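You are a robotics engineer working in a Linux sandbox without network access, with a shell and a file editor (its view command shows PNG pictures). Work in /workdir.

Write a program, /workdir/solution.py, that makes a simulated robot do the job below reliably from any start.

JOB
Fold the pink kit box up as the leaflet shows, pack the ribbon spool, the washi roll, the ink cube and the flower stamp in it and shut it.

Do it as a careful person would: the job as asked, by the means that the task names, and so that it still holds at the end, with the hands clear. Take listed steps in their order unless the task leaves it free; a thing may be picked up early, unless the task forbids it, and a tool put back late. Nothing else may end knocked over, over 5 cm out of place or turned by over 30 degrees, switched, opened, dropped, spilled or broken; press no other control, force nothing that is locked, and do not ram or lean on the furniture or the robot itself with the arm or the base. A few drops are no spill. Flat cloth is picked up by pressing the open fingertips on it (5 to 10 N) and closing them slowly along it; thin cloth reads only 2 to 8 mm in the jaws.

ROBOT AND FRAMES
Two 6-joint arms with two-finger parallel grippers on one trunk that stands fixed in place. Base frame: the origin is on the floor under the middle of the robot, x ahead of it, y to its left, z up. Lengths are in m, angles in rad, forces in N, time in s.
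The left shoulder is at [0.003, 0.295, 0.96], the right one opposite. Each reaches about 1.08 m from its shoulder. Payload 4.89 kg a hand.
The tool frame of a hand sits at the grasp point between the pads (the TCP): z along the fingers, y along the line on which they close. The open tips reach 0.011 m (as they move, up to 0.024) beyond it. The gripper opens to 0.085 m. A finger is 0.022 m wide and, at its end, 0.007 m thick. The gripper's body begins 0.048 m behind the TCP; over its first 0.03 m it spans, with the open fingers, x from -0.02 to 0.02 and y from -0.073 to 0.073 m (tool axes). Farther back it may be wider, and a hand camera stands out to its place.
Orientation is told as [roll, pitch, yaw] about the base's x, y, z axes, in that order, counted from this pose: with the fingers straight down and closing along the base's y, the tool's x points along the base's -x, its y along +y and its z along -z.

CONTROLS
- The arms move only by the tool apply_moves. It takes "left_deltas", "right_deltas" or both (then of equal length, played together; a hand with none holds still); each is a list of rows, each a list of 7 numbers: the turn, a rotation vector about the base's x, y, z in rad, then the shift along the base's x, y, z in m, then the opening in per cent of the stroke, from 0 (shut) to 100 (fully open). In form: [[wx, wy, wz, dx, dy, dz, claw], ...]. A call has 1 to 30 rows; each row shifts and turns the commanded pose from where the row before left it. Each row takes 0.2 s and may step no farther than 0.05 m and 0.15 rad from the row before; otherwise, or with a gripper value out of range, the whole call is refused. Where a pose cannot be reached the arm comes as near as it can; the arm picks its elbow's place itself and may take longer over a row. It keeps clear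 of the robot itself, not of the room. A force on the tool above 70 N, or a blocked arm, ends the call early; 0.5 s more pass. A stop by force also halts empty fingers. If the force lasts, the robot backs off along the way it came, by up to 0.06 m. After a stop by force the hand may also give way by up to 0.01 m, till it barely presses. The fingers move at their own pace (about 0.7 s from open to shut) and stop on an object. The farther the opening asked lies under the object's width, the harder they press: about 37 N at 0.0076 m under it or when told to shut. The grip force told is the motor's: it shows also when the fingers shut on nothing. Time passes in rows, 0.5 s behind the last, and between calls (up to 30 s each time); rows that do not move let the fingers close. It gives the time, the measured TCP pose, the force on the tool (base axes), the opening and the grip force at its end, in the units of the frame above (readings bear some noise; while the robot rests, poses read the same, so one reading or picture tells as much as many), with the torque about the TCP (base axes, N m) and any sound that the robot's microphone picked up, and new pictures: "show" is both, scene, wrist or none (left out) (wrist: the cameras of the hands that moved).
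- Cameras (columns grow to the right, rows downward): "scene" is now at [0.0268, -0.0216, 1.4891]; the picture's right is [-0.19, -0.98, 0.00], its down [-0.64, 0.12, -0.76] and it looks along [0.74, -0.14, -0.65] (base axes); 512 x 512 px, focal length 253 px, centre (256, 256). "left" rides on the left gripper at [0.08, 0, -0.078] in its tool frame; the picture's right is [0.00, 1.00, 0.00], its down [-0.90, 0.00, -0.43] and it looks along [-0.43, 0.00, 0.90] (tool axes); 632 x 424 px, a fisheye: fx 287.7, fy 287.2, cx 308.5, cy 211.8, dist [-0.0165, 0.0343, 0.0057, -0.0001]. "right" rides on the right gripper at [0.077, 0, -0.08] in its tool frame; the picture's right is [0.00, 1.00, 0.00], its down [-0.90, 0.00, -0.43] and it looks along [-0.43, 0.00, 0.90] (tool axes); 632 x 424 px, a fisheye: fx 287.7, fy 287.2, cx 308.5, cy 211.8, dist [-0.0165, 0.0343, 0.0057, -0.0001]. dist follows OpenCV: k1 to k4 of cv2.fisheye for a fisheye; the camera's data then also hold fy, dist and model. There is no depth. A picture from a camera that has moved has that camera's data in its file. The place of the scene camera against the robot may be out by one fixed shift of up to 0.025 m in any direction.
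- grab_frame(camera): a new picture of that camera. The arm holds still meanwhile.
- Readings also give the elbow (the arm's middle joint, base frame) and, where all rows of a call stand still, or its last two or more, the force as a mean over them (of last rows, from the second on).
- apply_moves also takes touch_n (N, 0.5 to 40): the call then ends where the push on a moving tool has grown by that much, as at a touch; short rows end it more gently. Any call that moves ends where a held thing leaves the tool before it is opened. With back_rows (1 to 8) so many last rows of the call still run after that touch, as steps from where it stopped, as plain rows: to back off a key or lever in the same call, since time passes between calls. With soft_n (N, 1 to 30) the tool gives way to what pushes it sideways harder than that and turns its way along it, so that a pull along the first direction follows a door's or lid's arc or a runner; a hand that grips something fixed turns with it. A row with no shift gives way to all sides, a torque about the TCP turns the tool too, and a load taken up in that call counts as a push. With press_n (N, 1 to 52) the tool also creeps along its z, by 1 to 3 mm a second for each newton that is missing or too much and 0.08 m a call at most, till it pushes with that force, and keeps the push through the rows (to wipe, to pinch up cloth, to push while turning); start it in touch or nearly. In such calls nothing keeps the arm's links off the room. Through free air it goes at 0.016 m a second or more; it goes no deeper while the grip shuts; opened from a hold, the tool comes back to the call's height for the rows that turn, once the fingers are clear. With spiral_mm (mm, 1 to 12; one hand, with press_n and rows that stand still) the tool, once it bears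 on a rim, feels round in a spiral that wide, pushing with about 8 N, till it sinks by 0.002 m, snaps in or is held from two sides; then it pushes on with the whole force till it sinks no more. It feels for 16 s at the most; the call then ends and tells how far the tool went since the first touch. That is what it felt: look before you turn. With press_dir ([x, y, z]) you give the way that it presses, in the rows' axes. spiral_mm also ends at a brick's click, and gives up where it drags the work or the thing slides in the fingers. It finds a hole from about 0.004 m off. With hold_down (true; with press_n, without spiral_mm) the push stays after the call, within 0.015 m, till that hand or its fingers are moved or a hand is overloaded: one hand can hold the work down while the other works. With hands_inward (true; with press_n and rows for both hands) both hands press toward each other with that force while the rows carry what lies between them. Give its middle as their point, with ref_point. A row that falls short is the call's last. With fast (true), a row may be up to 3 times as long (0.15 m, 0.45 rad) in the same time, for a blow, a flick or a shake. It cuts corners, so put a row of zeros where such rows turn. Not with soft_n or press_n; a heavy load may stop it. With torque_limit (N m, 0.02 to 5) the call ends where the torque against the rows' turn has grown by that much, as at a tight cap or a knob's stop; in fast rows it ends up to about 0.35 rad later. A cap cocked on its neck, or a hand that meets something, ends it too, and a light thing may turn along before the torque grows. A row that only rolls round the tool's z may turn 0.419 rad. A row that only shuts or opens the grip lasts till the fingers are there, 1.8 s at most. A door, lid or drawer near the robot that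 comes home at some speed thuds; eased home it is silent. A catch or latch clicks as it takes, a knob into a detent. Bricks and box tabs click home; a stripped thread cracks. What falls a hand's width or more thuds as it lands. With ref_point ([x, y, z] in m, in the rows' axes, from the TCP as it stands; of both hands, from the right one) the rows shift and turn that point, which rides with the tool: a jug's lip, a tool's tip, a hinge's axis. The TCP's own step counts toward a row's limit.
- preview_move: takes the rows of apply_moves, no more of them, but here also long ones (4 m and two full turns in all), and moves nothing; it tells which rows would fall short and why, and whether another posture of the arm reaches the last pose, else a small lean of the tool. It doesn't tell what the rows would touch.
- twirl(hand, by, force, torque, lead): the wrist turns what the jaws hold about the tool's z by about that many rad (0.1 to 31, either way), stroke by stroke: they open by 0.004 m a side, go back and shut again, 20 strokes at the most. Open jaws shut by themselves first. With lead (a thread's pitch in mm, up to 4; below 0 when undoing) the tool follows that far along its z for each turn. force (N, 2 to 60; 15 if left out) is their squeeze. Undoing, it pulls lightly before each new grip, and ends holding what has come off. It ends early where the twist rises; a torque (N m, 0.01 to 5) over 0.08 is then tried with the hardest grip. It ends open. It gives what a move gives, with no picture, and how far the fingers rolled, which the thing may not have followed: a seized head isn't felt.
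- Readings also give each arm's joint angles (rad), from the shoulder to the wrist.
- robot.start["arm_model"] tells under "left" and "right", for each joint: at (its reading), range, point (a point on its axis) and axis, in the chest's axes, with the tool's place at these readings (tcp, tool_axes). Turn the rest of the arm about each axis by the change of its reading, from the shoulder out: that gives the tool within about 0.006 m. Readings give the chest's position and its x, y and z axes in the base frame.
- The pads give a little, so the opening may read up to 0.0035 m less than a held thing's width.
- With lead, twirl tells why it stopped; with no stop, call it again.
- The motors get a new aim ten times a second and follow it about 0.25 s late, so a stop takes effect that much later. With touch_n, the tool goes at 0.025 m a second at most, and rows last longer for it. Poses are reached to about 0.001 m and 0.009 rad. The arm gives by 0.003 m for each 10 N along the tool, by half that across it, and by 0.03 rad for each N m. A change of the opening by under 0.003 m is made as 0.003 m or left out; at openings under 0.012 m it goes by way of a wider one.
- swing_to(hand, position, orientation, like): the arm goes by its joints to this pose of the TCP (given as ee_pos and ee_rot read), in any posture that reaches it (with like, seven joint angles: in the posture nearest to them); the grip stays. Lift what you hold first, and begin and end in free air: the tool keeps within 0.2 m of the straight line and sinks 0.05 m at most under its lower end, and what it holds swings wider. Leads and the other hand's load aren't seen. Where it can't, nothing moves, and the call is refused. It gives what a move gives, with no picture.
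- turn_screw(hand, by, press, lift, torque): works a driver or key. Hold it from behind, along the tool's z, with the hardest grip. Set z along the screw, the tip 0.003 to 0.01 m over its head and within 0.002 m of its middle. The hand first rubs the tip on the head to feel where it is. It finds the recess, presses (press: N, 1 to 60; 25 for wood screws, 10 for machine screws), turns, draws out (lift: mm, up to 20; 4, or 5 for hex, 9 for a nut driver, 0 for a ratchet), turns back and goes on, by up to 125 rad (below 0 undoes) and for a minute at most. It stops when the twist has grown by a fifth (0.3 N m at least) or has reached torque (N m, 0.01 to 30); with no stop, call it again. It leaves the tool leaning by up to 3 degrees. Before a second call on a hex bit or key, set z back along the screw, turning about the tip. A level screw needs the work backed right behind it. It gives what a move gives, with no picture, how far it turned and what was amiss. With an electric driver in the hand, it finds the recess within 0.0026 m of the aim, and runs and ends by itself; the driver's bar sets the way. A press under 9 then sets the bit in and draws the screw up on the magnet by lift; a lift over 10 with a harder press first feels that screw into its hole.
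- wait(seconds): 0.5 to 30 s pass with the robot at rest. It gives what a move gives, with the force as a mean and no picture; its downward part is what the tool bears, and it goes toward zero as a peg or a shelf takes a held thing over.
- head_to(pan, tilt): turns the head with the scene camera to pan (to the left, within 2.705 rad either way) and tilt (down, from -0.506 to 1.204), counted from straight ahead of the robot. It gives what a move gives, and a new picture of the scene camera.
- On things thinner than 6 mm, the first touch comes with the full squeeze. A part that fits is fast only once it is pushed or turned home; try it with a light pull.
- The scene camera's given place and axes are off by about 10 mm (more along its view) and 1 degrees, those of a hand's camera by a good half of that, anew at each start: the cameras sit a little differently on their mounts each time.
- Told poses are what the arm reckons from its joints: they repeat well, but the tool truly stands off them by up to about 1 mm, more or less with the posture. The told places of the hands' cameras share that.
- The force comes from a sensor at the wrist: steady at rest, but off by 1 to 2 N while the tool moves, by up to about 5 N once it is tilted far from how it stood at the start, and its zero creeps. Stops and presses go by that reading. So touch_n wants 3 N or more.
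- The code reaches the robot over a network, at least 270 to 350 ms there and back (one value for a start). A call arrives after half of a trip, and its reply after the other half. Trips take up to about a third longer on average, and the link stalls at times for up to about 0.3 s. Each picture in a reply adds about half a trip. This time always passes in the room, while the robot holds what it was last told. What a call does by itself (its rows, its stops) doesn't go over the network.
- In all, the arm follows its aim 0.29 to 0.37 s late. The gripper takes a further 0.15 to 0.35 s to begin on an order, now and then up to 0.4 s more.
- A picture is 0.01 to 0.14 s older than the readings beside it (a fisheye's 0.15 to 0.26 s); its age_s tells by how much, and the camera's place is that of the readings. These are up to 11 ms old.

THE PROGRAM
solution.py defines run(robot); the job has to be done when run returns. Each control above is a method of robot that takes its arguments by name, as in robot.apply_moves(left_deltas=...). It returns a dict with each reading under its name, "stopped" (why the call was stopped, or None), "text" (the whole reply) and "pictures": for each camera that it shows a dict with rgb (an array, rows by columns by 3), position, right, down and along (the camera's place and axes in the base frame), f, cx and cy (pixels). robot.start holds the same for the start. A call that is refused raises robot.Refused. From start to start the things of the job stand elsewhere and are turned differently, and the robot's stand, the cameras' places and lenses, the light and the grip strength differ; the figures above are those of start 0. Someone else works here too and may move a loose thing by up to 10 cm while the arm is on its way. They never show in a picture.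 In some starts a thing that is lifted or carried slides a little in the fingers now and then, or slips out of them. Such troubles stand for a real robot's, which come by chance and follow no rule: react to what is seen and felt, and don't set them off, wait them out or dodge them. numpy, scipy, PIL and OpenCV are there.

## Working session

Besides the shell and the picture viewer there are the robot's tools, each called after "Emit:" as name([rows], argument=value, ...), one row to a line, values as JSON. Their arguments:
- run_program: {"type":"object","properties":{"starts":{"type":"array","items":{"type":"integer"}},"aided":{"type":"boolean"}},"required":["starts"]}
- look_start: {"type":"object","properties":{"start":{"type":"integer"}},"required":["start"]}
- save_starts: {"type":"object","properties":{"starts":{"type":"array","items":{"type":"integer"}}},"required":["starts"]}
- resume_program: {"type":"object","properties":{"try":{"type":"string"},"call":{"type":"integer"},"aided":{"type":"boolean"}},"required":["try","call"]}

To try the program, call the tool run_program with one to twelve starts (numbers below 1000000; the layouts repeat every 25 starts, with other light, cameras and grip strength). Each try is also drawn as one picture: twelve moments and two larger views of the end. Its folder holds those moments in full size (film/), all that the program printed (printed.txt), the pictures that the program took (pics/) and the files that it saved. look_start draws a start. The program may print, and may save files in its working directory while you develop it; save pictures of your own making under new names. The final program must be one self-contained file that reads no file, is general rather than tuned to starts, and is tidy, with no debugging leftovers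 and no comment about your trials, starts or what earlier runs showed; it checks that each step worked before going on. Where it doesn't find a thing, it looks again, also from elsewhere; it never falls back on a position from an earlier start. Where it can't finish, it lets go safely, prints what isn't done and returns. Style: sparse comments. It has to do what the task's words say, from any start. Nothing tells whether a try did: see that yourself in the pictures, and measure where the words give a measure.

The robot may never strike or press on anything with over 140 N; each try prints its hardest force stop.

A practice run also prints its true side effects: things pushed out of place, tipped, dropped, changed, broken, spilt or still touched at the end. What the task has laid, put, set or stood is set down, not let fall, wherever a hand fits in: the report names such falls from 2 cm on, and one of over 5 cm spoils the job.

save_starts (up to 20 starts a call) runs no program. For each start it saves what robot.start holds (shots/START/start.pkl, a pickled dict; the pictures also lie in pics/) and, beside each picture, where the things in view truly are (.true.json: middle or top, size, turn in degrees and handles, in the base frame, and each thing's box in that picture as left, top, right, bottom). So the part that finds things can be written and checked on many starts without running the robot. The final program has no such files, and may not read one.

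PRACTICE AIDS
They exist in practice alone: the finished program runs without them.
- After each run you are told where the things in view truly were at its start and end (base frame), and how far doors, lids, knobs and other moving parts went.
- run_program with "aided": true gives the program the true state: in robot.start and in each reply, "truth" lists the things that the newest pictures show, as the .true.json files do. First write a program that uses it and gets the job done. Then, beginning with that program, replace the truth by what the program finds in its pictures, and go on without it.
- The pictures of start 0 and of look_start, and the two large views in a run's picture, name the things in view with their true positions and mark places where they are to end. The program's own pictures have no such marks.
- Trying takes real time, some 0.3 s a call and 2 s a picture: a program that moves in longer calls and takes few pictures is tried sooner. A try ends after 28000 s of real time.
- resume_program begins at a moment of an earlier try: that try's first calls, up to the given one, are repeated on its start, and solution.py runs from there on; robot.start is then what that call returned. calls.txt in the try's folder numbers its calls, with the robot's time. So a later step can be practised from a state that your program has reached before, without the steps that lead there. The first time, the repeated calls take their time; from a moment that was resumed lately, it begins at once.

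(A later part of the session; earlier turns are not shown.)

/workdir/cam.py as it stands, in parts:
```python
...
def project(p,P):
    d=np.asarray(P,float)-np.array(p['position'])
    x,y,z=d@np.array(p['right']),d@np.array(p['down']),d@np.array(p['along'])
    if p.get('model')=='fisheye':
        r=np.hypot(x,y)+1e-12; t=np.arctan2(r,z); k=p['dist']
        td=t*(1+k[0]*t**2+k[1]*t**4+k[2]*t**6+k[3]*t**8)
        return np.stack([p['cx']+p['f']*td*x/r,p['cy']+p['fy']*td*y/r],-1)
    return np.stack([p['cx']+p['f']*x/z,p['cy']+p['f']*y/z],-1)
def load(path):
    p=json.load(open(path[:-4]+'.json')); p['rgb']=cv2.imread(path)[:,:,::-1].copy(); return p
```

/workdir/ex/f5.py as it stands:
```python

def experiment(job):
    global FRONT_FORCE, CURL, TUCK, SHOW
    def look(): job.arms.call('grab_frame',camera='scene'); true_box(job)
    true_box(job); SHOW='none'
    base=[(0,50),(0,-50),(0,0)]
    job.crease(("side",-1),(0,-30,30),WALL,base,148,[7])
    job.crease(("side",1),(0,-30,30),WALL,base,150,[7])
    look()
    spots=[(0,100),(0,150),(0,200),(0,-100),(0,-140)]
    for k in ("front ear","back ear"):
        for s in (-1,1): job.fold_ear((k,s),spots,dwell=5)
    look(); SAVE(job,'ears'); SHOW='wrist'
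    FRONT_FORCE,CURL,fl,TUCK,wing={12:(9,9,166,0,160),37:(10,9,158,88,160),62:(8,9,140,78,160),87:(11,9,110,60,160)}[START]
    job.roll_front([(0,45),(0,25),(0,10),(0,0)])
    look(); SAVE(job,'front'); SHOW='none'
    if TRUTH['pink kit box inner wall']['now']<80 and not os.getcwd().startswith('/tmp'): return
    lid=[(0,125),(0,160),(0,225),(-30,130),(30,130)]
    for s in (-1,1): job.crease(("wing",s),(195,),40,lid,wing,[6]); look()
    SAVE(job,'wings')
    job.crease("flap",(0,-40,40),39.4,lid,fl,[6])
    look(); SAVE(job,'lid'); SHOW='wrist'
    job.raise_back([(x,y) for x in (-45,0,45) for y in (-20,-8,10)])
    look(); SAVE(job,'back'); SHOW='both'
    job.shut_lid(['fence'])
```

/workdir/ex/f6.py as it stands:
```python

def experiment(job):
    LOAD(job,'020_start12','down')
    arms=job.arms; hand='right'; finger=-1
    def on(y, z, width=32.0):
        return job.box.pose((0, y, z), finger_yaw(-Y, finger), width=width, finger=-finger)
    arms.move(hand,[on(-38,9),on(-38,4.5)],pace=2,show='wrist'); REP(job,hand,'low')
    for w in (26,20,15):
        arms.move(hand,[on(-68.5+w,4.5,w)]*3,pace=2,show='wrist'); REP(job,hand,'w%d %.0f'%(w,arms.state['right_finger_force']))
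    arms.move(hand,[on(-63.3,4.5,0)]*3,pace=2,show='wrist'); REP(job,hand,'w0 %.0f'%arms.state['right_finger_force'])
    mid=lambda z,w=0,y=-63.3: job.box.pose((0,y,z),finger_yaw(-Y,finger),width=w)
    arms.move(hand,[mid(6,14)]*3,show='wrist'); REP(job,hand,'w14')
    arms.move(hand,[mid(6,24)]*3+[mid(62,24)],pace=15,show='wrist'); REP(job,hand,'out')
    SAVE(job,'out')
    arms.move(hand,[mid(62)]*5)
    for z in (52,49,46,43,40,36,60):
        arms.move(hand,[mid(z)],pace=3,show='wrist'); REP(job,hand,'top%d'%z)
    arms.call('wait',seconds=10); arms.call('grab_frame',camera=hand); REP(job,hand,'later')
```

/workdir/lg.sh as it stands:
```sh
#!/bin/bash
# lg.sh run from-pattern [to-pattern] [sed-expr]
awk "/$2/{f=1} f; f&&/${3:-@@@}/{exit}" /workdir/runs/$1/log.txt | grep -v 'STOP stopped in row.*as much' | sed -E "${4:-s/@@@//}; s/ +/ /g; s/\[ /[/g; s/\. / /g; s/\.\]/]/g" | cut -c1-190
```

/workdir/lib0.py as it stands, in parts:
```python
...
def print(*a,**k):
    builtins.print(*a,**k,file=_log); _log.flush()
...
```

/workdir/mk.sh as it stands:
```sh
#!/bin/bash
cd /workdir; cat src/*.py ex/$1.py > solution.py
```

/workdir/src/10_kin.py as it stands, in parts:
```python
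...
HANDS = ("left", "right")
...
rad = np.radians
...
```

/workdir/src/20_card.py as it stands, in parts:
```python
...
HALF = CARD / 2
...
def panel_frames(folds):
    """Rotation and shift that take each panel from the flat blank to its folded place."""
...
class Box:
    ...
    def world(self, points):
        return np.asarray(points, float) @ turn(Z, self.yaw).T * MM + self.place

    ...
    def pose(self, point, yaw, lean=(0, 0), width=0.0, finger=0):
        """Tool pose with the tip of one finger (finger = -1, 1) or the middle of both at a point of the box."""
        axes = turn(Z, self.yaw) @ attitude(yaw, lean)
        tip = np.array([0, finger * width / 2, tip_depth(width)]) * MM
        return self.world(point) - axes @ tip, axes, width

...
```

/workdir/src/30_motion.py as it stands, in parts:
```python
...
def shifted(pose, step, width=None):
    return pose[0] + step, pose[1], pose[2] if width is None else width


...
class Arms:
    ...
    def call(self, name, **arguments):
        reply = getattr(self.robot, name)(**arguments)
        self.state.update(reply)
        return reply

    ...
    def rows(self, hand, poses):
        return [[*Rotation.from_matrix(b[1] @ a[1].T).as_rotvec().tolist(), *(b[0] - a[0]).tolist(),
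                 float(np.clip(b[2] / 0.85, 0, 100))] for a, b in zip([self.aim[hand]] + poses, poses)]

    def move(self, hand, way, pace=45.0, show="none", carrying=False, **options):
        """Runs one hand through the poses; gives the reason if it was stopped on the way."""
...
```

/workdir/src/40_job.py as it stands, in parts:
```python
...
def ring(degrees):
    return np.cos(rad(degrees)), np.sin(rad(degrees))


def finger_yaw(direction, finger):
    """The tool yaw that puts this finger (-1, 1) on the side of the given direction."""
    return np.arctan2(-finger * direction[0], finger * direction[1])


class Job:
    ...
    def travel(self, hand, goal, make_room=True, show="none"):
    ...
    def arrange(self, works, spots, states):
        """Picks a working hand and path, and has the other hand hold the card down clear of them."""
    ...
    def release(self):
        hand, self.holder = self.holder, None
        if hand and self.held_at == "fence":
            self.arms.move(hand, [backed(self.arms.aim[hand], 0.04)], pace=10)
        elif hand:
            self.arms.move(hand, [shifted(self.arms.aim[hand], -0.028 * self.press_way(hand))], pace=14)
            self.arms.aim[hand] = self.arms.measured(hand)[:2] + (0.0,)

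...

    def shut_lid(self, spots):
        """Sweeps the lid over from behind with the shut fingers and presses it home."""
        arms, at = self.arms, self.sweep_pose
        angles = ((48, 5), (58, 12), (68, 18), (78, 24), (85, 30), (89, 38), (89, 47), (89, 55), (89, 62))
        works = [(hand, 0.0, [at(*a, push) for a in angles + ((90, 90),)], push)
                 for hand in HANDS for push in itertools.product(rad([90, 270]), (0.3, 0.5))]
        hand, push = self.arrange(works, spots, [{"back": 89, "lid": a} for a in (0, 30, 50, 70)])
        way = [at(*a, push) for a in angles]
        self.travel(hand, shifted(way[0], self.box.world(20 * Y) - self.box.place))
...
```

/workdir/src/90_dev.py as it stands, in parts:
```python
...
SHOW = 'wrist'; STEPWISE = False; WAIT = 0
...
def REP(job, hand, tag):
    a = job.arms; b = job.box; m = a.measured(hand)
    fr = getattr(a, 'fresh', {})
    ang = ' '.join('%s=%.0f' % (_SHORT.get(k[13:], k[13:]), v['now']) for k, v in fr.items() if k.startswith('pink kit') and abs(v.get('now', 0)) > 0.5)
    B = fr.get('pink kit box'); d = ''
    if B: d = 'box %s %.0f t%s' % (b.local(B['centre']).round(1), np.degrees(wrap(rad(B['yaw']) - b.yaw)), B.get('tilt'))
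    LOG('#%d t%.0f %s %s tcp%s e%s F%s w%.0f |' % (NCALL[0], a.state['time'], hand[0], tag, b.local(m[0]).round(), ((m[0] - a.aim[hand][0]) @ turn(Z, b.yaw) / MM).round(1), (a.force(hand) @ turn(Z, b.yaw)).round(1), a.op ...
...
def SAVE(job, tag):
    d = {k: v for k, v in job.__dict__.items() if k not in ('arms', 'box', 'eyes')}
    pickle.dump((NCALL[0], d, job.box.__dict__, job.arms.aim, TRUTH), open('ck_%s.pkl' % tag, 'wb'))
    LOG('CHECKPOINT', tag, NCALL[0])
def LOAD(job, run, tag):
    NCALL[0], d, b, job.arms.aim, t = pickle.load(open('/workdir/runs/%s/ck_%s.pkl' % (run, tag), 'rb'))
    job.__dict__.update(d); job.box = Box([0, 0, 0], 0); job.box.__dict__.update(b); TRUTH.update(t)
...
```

View /workdir/v.png

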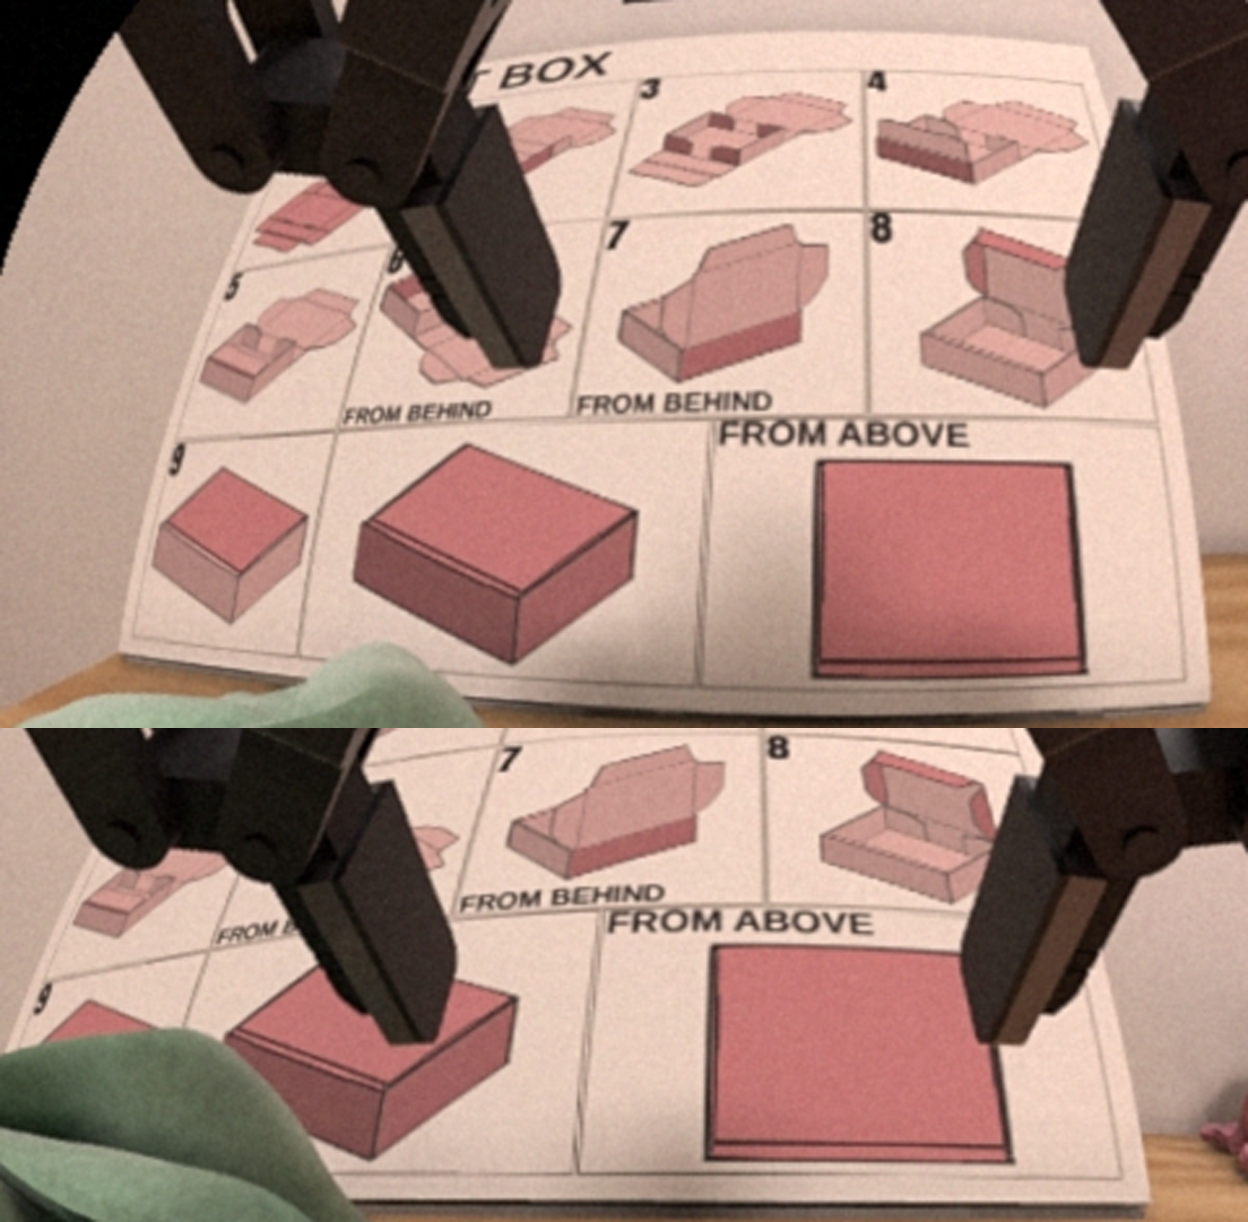

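```bash
cd /workdir && python3 - <<'E'
s=open('src/40_job.py').read()
i=s.index('    def shut_lid(self, spots):')
s=s[:i]+'''    def straddle_pose(self, finger, back, lid, reach=None):
        """One open finger on the lid; without `reach` the other one stands against the back wall."""
        c, s = ring(back + lid - 90)
        slant = min(rad(180 - back - lid) + np.arcsin((16.6 * s - 1.9 * c + HALF) / 85), rad(46))
        if reach is None:
            return self.box.pose((0, 68.5, 33), finger_yaw(-Y, finger), (0, slant), 85.0, -finger)
        rotation, shift = panel_frames({"back": back, "lid": lid})["lid"]
        thickness = max(0.0, 7 * np.cos(slant + rad(back + lid - 90)))
        point = rotation @ [0, 114.7 + reach, -thickness] + shift
        return self.box.pose(point, finger_yaw(-Y, finger), (0, slant), 85.0, finger)

    def shut_lid(self):
        """Sweeps the lid over from behind, tucks the flap in with the other hand and presses the lid home."""
        arms, at = self.arms, self.straddle_pose
        sweep = ((48, 5, 108), (58, 12, 108), (68, 18, 106), (78, 24, 104), (85, 30, 102), (89, 38, 98), (89, 47, 94),
                 (89, 55, 90), (90, 62))
        works = [(hand, 0.0, [at(finger, *a) for a in sweep + ((90, 90),)], finger) for hand in HANDS for finger in (-1, 1)]
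        hand, finger = self.arrange(works, ["fence"], [{"back": 89, "lid": a} for a in (0, 30, 50)])
        way = [at(finger, *a) for a in sweep]
        self.travel(hand, shifted(way[0], self.box.world(20 * Y) - self.box.place))
        for i in range(0, 9, 3):
            arms.move(hand, way[i:i + 3], pace=10, show=SHOW); REP(self, hand, 'shutting')
        other = self.holder
        fence = arms.aim[other]

        def tuck(lid, flap, down=26.0):
            rotation, shift = panel_frames({"back": 89.5, "lid": lid, "flap": flap})["flap"]
            corner = rotation @ [0, 237.6 + down, 0] + shift
            return self.box.world(corner) - self.box.world([0, -68.5, 38]) + fence[0], fence[1], fence[2]

        first = tuck(62, TUCK - 15)
        arms.move(other, [shifted(fence, self.box.world(-32 * Y + 8 * Z) - self.box.place), shifted(first, self.box.world(-16 * Y) - self.box.place)], pace=12, show=SHOW); REP(self, other, 'lifted')
        arms.move(other, [tuck(62, a) for a in np.linspace(TUCK - 15, 104, 5)], pace=6, show=SHOW); REP(self, other, 'tucked')
        for lid, flap, down in ((66, 104, 26), (70, 103, 23), (75, 101, 14)):
            a, b = arms.rows(hand, [at(finger, 90, lid)]), arms.rows(other, [tuck(lid, flap, down)])
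            arms.call("apply_moves", **{hand + "_deltas": a, other + "_deltas": b}, show=SHOW)
            arms.aim[hand], arms.aim[other] = at(finger, 90, lid), tuck(lid, flap, down)
            REP(self, hand, 'both')
        arms.move(hand, [at(finger, 90, 77.5)], show=SHOW); REP(self, hand, 'shutting')
        self.release()
        for lid in (84, 90, 94):
            arms.move(hand, [at(finger, 90, lid)], pace=3, show=SHOW); REP(self, hand, 'shutting')
        SAVE(self, 'pressed')
        arms.call("wait", seconds=5)
        for z in (8, 25, 110):
            arms.move(hand, [shifted(at(finger, 90, 90), self.box.world(z * Z + 4 * Y) - self.box.place)], pace=10, show=SHOW); REP(self, hand, 'off')
        for _ in range(3):
            arms.call("wait", seconds=25); arms.call("grab_frame", camera=hand); REP(self, hand, 'later')
'''
open('src/40_job.py','w').write(s)
open('ex/f6.py','w').write('''

def experiment(job):
    global TUCK, SHOW
    LOAD(job,'022_start%d'%START,'back'); SHOW='both'
    TUCK={62:78,87:60}[START]
    job.shut_lid()
''')
s=open('ex/f5.py').read().replace("job.shut_lid(['fence'])","job.shut_lid()")
open('ex/f5.py','w').write(s)
E
./mk.sh f5; python3 fake.py 62; tail -22 /tmp/fake_start62/log.txt | cut -c1-200; ./mk.sh f6; grep CHECK runs/022_start{62,87}/log.txt
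```

```text
CHECKPOINT back 143
plan left -1 0.0115 fence (array([  0., -84.,  41.]), np.float64(1.43), array([-0.08, -0.59]))
#146 t389 r fence tcp[  0. -84.  41.] e[0. 0. 0.] F[0. 0. 0.] w85 |  
#148 t397 l shutting tcp[ -0. 136. 128.] e[0. 0. 0.] F[0. 0. 0.] w85 |  
#149 t400 l shutting tcp[ -0.  48. 106.] e[0. 0. 0.] F[0. 0. 0.] w85 |  
#150 t402 l shutting tcp[-0. 42. 68.] e[0. 0. 0.] F[0. 0. 0.] w85 |  
#151 t404 r lifted tcp[ -0. -95.  98.] e[0. 0. 0.] F[0. 0. 0.] w85 |  
#152 t407 r tucked tcp[ -0. -64.  86.] e[0. 0. 0.] F[0. 0. 0.] w85 |  
#153 t408 l both tcp[-0. 40. 66.] e[0. 0. 0.] F[0. 0. 0.] w85 |  
#154 t409 l both tcp[-0. 38. 65.] e[0. 0. 0.] F[0. 0. 0.] w85 |  
#155 t410 l both tcp[-0. 35. 62.] e[0. 0. 0.] F[0. 0. 0.] w85 |  
#156 t411 l shutting tcp[-0. 34. 61.] e[0. 0. 0.] F[0. 0. 0.] w85 |  
#158 t414 l shutting tcp[ 0. 32. 57.] e[0. 0. 0.] F[0. 0. 0.] w85 |  
#159 t415 l shutting tcp[-0. 29. 53.] e[0. 0. 0.] F[0. 0. 0.] w85 |  
#160 t417 l shutting tcp[-0. 28. 50.] e[0. 0. 0.] F[0. 0. 0.] w85 |  
CHECKPOINT pressed 160
#162 t423 l off tcp[-0. 33. 61.] e[0. 0. 0.] F[0. 0. 0.] w85 |  
#163 t424 l off tcp[-0. 33. 78.] e[0. 0. 0.] F[0. 0. 0.] w85 |  
#164 t427 l off tcp[ -0.  33. 163.] e[0. 0. 0.] F[0. 0. 0.] w85 |  
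#166 t452 l later tcp[ -0.  33. 163.] e[0. 0. 0.] F[0. 0. 0.] w85 |  
#168 t477 l later tcp[ -0.  33. 163.] e[0. 0. 0.] F[0. 0. 0.] w85 |  
#170 t502 l later tcp[ -0.  33. 163.] e[0. 0. 0.] F[0. 0. 0.] w85 |  
runs/022_start62/log.txt:CHECKPOINT ears 54
runs/022_start62/log.txt:CHECKPOINT front 76
runs/022_start62/log.txt:CHECKPOINT wings 99
runs/022_start62/log.txt:CHECKPOINT lid 109
runs/022_start62/log.txt:CHECKPOINT back 125
runs/022_start62/log.txt:CHECKPOINT pressed 142
runs/022_start87/log.txt:CHECKPOINT ears 57
runs/022_start87/log.txt:CHECKPOINT front 79
runs/022_start87/log.txt:CHECKPOINT wings 103
runs/022_start87/log.txt:CHECKPOINT lid 112
runs/022_start87/log.txt:CHECKPOINT back 128
runs/022_start87/log.txt:CHECKPOINT pressed 145
```

```bash
cd /workdir && python3 - <<'E'
s=open('src/40_job.py').read()
s=s.replace('''(68, 18, 106), (78, 24, 104), (85, 30, 102), (89, 38, 98), (89, 47, 94),
                 (89, 55, 90), (90, 62))''','''(68, 18, 104), (78, 24, 98), (85, 30, 92), (89, 38, 82), (89, 47, 73),
                 (90, 55), (90, 62))''')
open('src/40_job.py','w').write(s)
E
./mk.sh f6
```

```text
(no output)
```

Emit:
resume_program(try="022_start62", call=125, aided=true)

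```text
start 62: the program ran to its end; ended at 544 s after 27 calls; force stops 0; side effects: none; picture: runs/023_start62/film.png
truly, at the start (base frame, m): pink kit box middle [0.76, -0.028, 0.741], turned -8.0 degrees; ribbon spool middle [0.84, -0.351, 0.754], turned -171.0 degrees; pink kit box inside top [0.76, -0.027, 0.743], turned -8.0 degrees; washi roll middle [0.764, -0.359, 0.752], turned -171.0 degrees; ink cube middle [0.83, -0.266, 0.754], turned -176.0 degrees; flower stamp middle [0.757, -0.274, 0.754], turned -176.0 degrees; pink kit box left lid wing middle [0.69, 0.162, 0.741], turned to 0.0 degrees (shut 90.0, open 0.0); pink kit box left back ear middle [0.668, 0.075, 0.741], turned to 0.0 degrees (shut 90.0, open 0.0); pink kit box lid middle [0.784, 0.146, 0.741], turned to -0.0 degrees (shut 90.0, open 0.0); pink kit box back wall middle [0.772, 0.062, 0.741], turned to -0.0 degrees (shut 90.0, open 0.0); pink kit box left side middle [0.655, -0.014, 0.741], turned to -0.0 degrees (shut 90.0, open 0.0); pink kit box lid flap middle [0.795, 0.226, 0.741], turned to 0.0 degrees (shut 90.0, open 0.0); pink kit box right lid wing middle [0.878, 0.136, 0.741], turned to 0.0 degrees (shut 90.0, open 0.0); pink kit box left front ear middle [0.643, -0.106, 0.741], turned to -0.0 degrees (shut 90.0, open 0.0); pink kit box right back ear middle [0.877, 0.047, 0.741], turned to 0.0 degrees (shut 90.0, open 0.0); pink kit box front wall middle [0.748, -0.118, 0.741], turned to -0.0 degrees (shut 90.0, open 0.0)
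truly, at the end (base frame, m): pink kit box middle [0.759, -0.036, 0.741], turned -8.0 degrees; ribbon spool middle [0.84, -0.351, 0.754], turned -171.0 degrees; washi roll middle [0.764, -0.359, 0.752], turned -171.0 degrees; ink cube middle [0.83, -0.266, 0.754], turned -176.0 degrees; flower stamp middle [0.757, -0.274, 0.754], turned -176.0 degrees; pink kit box wall top middle [0.75, -0.098, 0.79], turned to 89.0 degrees (shut 90.0, open 0.0); pink kit box lid flap middle [0.751, -0.09, 0.77], turned to 86.9 degrees (shut 90.0, open 0.0); pink kit box front wall middle [0.749, -0.102, 0.766], turned to 89.4 degrees (shut 90.0, open 0.0); pink kit box inner wall middle [0.75, -0.095, 0.766], turned to 90.1 degrees (shut 90.0, open 0.0); pink kit box left front ear middle [0.698, -0.091, 0.766], turned to 89.6 degrees (shut 90.0, open 0.0); pink kit box lid middle [0.76, -0.029, 0.789], turned to 92.7 degrees (shut 90.0, open 0.0); pink kit box left lid wing middle [0.683, -0.02, 0.771], turned to 89.6 degrees (shut 90.0, open 0.0); pink kit box back wall middle [0.769, 0.031, 0.766], turned to 87.4 degrees (shut 90.0, open 0.0); pink kit box right side middle [0.84, -0.047, 0.766], turned to 89.5 degrees (shut 90.0, open 0.0); pink kit box left side middle [0.678, -0.024, 0.766], turned to 89.5 degrees (shut 90.0, open 0.0); goods tray middle [0.797, -0.312, 0.746], turned -174.0 degrees
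truly, parts that move: pink kit box left lid wing turns from 90 (shut) to 0 (open) degrees: 0 at the start, 0 to 152.5 on the way, 89.6 at the end; pink kit box left back ear turns from 90 (shut) to 0 (open) degrees: 0 at the start, -7.8 to 147.2 on the way, 89.4 at the end; pink kit box lid turns from 90 (shut) to 0 (open) degrees: -0 at the start, -0.1 to 92.9 on the way, 92.7 at the end; pink kit box back wall turns from 90 (shut) to 0 (open) degrees: -0 at the start, -0.4 to 90.5 on the way, 87.4 at the end; pink kit box left side turns from 90 (shut) to 0 (open) degrees: -0 at the start, -0 to 138.3 on the way, 89.5 at the end; pink kit box lid flap turns from 90 (shut) to 0 (open) degrees: 0 at the start, 0 to 127.6 on the way, 86.9 at the end; pink kit box right lid wing turns from 90 (shut) to 0 (open) degrees: 0 at the start, 0 to 151.6 on the way, 89.5 at the end; pink kit box left front ear turns from 90 (shut) to 0 (open) degrees: -0 at the start, -7.9 to 151.6 on the way, 89.6 at the end
```

```bash
cd /workdir; ./lg.sh 023_start62 "plan" "@@@" 's/(Ls|Rs|Lfe|Rfe|Lbe|Rbe|fr|top|in)=[0-9]+ ?//g'
```

```text
plan left -1 0.0115 fence (array([0., -84., 41]), np.float64(1.43), array([-0.08, -0.59]))
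#128 t418 r fence tcp[0 -84 40] e[0 0.4 -0.5] F[-1.1 -0.2 2.8] w85 | 
#130 t426 l shutting tcp[0 136 126] e[0 -0.5 -0.3] F[-3.4 -0.7 -3.7] w85 | lid=15 flap=74 Lw=90 Rw=90 box [0 0 2] 0 t0
#131 t430 l shutting tcp[-0 58 94] e[-0 0.1 0.3] F[-2.4 -0.5 -2 ] w85 | lid=35 bk=90 Lw=90 box [0.1 -1 1 ] 0 t0
#132 t432 l shutting tcp[0 43 68] e[0.3 0.6 0.4] F[-1.8 0.6 -1.6] w85 | lid=59 bk=90 flap=74 box [1.1 -0.9 2 ] 0 t0
#133 t435 r lifted tcp[-0 -95 97] e[-0.2 -0.4 -0.8] F[-0.7 -0.4 1.6] w85 | lid=59 flap=74 bk=90 Lw=90 Rw=90 box [0.1 -1 1 ] 0 t0
#134 t438 r tucked tcp[-0 -64 87] e[-0 -0.2 0.2] F[0.4 -1.7 3.2] w85 | flap=104 lid=60 bk=90 Lw=90 Rw=90 box [0 0 1] 0 t0
#135 t439 l both tcp[0 41 67] e[0 0.8 0.3] F[-1.7 1.3 -1.1] w85 | flap=104 lid=64 bk=90 Lw=90 Rw=90 box [0 0 1] 0 t0
#136 t441 l both tcp[0 38 65] e[0.1 0.2 0.6] F[-1.8 0.8 0.4] w85 | flap=104 lid=67 bk=90 Lw=90 Rw=90 box [0.1 -1 1 ] 0 t0
#137 t442 l both tcp[-0 35 63] e[-0.2 -0.3 1.1] F[-1.4 0.9 1.7] w86 | flap=102 lid=71 bk=90 Lw=90 Rw=90 box [0.1 -1 1 ] 0 t0
#138 t444 l shutting tcp[-0 35 61] e[-0 0.9 0.8] F[-1.6 1 1.7] w86 | flap=97 lid=76 bk=89 Lw=90 Rw=90 box [1 0.1 1 ] 0 t0
#140 t448 l shutting tcp[-0 32 57] e[-0.2 0.3 0.6] F[-1 0.4 0.9] w85 | lid=83 bk=88 flap=94 Lw=90 Rw=90 box [-0.2 -6.1 1 ] 0 t0
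#141 t450 l shutting tcp[-0 29 52] e[-0.4 -0.4 -0.8] F[-0.7 0.6 1.6] w85 | lid=90 bk=90 flap=90 Lw=90 Rw=90 box [-0 -7.1 1 ] 0 t0
#142 t452 l shutting tcp[-0 28 50] e[-0.2 -0.2 0.3] F[-0.9 -0.8 2.7] w85 | lid=93 bk=90 flap=88 Lw=90 Rw=90 box [-0 -7.1 1 ] 0 t0
CHECKPOINT pressed 142
#144 t460 l off tcp[-0 33 60] e[-0.1 -0 -0.7] F[-1.7 -0 -0.6] w85 | lid=93 bk=87 flap=87 Rw=90 Lw=90 box [0.1 -8.1 1 ] 0 t0
#145 t462 l off tcp[-0 33 77] e[-0 -0.2 -0.7] F[-0.8 -0.3 -0.4] w85 | lid=93 bk=87 flap=87 Rw=90 Lw=90 box [0.1 -8.1 1 ] 0 t0
#146 t465 l off tcp[0 33 162] e[0.1 0 -1.1] F[-0.9 -0.3 -0.7] w85 | flap=87 lid=93 Rw=90 Lw=90 bk=87 box [0.1 -8.1 1 ] 0 t0
#148 t491 l later tcp[0 33 162] e[0.1 0 -1.1] F[-0.9 -0.2 -0.9] w85 | flap=87 lid=93 Rw=90 Lw=90 bk=87 box [0.1 -8.1 1 ] 0 t0
#150 t518 l later tcp[0 33 162] e[0.1 0 -1.1] F[-0.9 -0.2 -0.7] w85 | flap=87 lid=93 Rw=90 Lw=90 bk=87 box [0.1 -8.1 1 ] 0 t0
#152 t544 l later tcp[0 33 162] e[0.1 0 -1.1] F[-1 -0.1 -0.8] w85 | flap=87 lid=93 Rw=90 Lw=90 bk=87 box [0.1 -8.1 1 ] 0 t0
```

```bash
cd /workdir && cp src/40_job.py /tmp/40_job_v1.py && python3 - <<'E'
import cv2,numpy as np,json,cam
tiles=[]
for n in range(25):
    p=cam.load(f'shots/{n}/pics/000_scene.png')
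    xs=np.arange(1.25,0.35,-0.004); ys=np.arange(0.75,-0.7,-0.0046)
    G=np.stack([*np.meshgrid(xs,ys,indexing='ij'),np.full((len(xs),len(ys)),0.74)],-1)
    uv=cam.project(p,G).astype(np.float32)
    im=cv2.remap(p['rgb'][:,:,::-1].copy(),uv[...,0],uv[...,1],cv2.INTER_LINEAR)
    cv2.putText(im,str(n),(3,14),0,0.5,(0,255,255),1)
    tiles.append(im)
cv2.imwrite('v.png',np.vstack([np.hstack(tiles[i*5:i*5+5]) for i in range(5)]))
print(tiles[0].shape)
for n in range(25):
    T={}
    for c in ('scene','left','right'):
        for t in json.load(open(f'shots/{n}/pics/000_{c}.true.json'))['things']: T[t['name']]=t
    print(n,{k:(v['centre'][:2],v.get('yaw')) for k,v in T.items() if k in('pink kit box','goods tray') or not k.startswith(('pink kit','ribbon','washi','ink','flower'))})
E
```

```text
(225, 316, 3)
0 {'pink kit box': ([0.78, -0.091], -40.0), 'goods tray': ([0.863, -0.466], -136.0)}
1 {'pink kit box': ([0.742, -0.148], -82.0), 'goods tray': ([0.752, -0.53], -165.0)}
2 {'pink kit box': ([0.82, -0.044], 25.0), 'door': ([0.05, -0.622], None)}
3 {'pink kit box': ([0.798, -0.074], 26.0)}
4 {'pink kit box': ([0.754, 0.279], -53.0)}
5 {'pink kit box': ([0.772, -0.118], 23.0)}
6 {'pink kit box': ([0.765, -0.106], -47.0), 'goods tray': ([0.708, -0.412], -74.0)}
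7 {'pink kit box': ([0.639, 0.4], 23.0)}
8 {'pink kit box': ([0.832, -0.053], -168.0)}
9 {'pink kit box': ([0.721, -0.096], -16.0)}
10 {'pink kit box': ([0.774, -0.039], 6.0), 'goods tray': ([0.728, -0.355], 118.0)}
11 {'pink kit box': ([0.816, -0.057], 9.0)}
12 {'pink kit box': ([0.76, -0.028], -8.0), 'goods tray': ([0.797, -0.312], -174.0)}
13 {'pink kit box': ([0.778, -0.013], -136.0)}
14 {'pink kit box': ([0.814, -0.035], 4.0), 'door': ([0.05, -0.622], None)}
15 {'pink kit box': ([0.816, -0.147], 107.0)}
16 {'pink kit box': ([0.744, -0.14], -11.0)}
17 {'pink kit box': ([0.838, -0.164], 17.0), 'goods tray': ([0.771, -0.474], 120.0)}
18 {'pink kit box': ([0.833, -0.022], 35.0)}
19 {'pink kit box': ([0.769, 0.025], -27.0)}
20 {'pink kit box': ([0.817, -0.006], -15.0)}
21 {'pink kit box': ([0.757, -0.007], -60.0), 'goods tray': ([0.752, -0.324], -161.0)}
22 {'pink kit box': ([0.804, 0.008], 36.0)}
23 {'pink kit box': ([0.84, -0.102], 31.0), 'goods tray': ([0.732, -0.466], -93.0)}
24 {'pink kit box': ([0.831, -0.104], 7.0), 'goods tray': ([0.726, -0.407], -73.0)}
```

View /workdir/v.png

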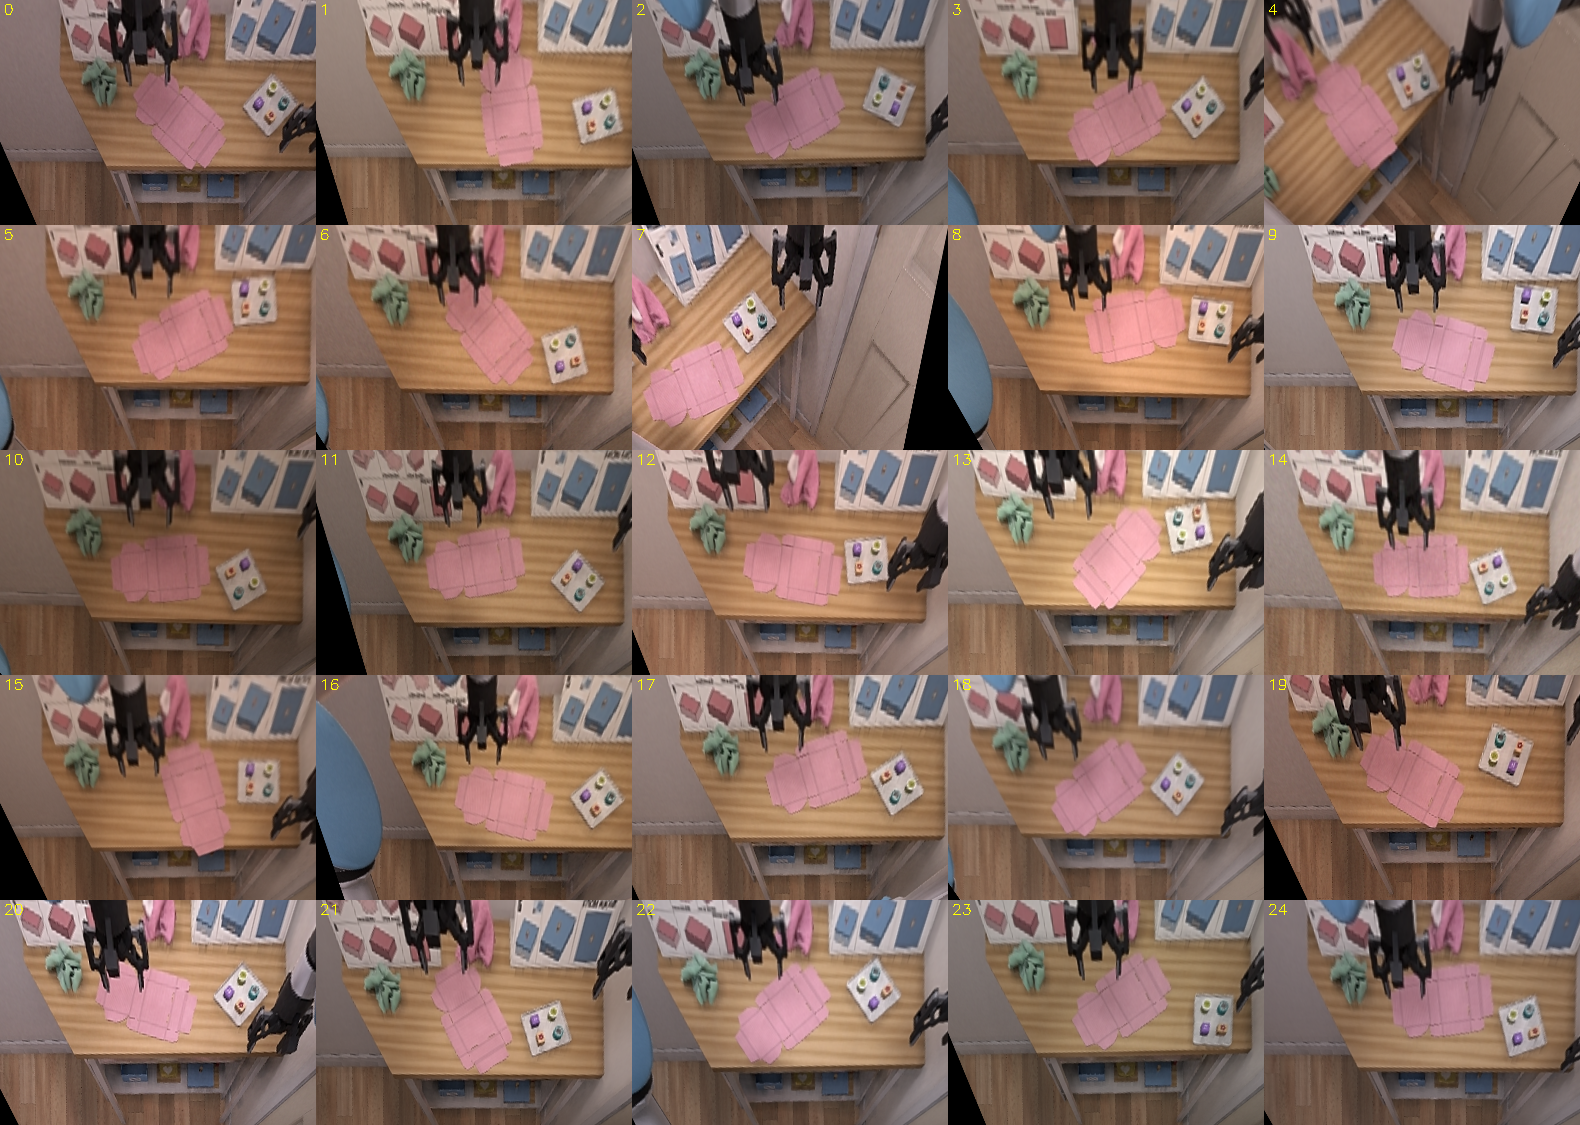

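```bash
cd /workdir && python3 - <<'E'
import cv2,numpy as np,json,cam
rows=[]
for f in ['shots/4/pics/000_left.png','shots/10/pics/000_left.png','shots/20/pics/000_left.png','runs/022_start87/pics/'+sorted(x for x in __import__('os').listdir('runs/022_start87/pics') if x.endswith('left.png'))[4]]:
    p=cam.load(f); I=p['rgb'].astype(np.float32); S=I.sum(2)+30
    m=(I[...,0]-2*I[...,1]+I[...,2])/S; y=(I[...,0]-I[...,2])/S
    g=lambda a,lo,hi: cv2.applyColorMap(np.clip((a-lo)/(hi-lo)*255,0,255).astype(np.uint8),cv2.COLORMAP_JET)
    rows.append(np.hstack([p['rgb'][:,:,::-1],g(m,-0.15,0.3),g(y,-0.1,0.4)]))
cv2.imwrite('v.png',cv2.resize(np.vstack(rows),None,fx=0.75,fy=0.75,interpolation=cv2.INTER_AREA))
print(json.load(open('shots/4/pics/000_left.json')))
import pickle
s=pickle.load(open('shots/4/start.pkl','rb')); print({k:(v if k not in('pictures','text','arm_model') else '..') for k,v in s.items()}); print({k:v for k,v in s['pictures']['left'].items() if k!='rgb'})
E
```

```text
{'position': [0.5802, 0.3655, 1.1248], 'right': [0.0001, 1.0, 0.0002], 'down': [0.9024, -0.0002, 0.4308], 'along': [0.4308, 0.0001, -0.9024], 'f': 287.7, 'cx': 308.5, 'cy': 211.8, 'fy': 287.2, 'dist': [-0.0165, 0.0343, 0.0057, -0.0001], 'model': 'fisheye', 'age_s': 0.178}
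{'stopped': None, 'text': '..', 'time': 0.0, 'left_ee_pos': [0.6577, 0.3656, 1.0445], 'left_ee_rot': [0.0, 0.0, 0.0], 'left_wrist_force': [0.0, 0.0, 0.0], 'left_torque': [0.0, 0.0, 0.0], 'left_gripper_width': 0.0852, 'left_finger_force': 0.1, 'left_joint angles': [-0.134, 0.243, 0.0, 1.548, 1.792, 1.571, -0.134], 'left_elbow': [0.162, 0.4268, 1.3729], 'right_ee_pos': [0.5892, -0.1303, 0.996], 'right_ee_rot': [0.0, -0.002, -0.002], 'right_wrist_force': [0.0, 0.0, 0.0], 'right_torque': [0.0, 0.0, 0.0], 'right_gripper_width': 0.0852, 'right_finger_force': 0.0, 'right_joint angles': [0.278, 0.281, 0.0, 1.628, 1.911, 1.571, 0.278], 'right_elbow': [0.172, -0.3811, 1.368], 'chest position': [0.0001, -0.0, 0.9598], 'chest axes': [[1.0, -0.0002, 0.0], [0.0002, 1.0, 0.0], [0.0, 0.0, 1.0]], 'head pan, tilt': [0.29, 0.653], 'pictures': '..', 'arm_model': '..'}
{'position': array([0.5802, 0.3655, 1.1248]), 'right': array([1.e-04, 1.e+00, 2.e-04]), 'down': array([ 9.024e-01, -2.000e-04,  4.308e-01]), 'along': array([ 4.308e-01,  1.000e-04, -9.024e-01]), 'f': 287.7, 'cx': 308.5, 'cy': 211.8, 'fy': 287.2, 'dist': array([-0.0165,  0.0343,  0.0057, -0.0001]), 'model': 'fisheye', 'age_s': 0.178}
```

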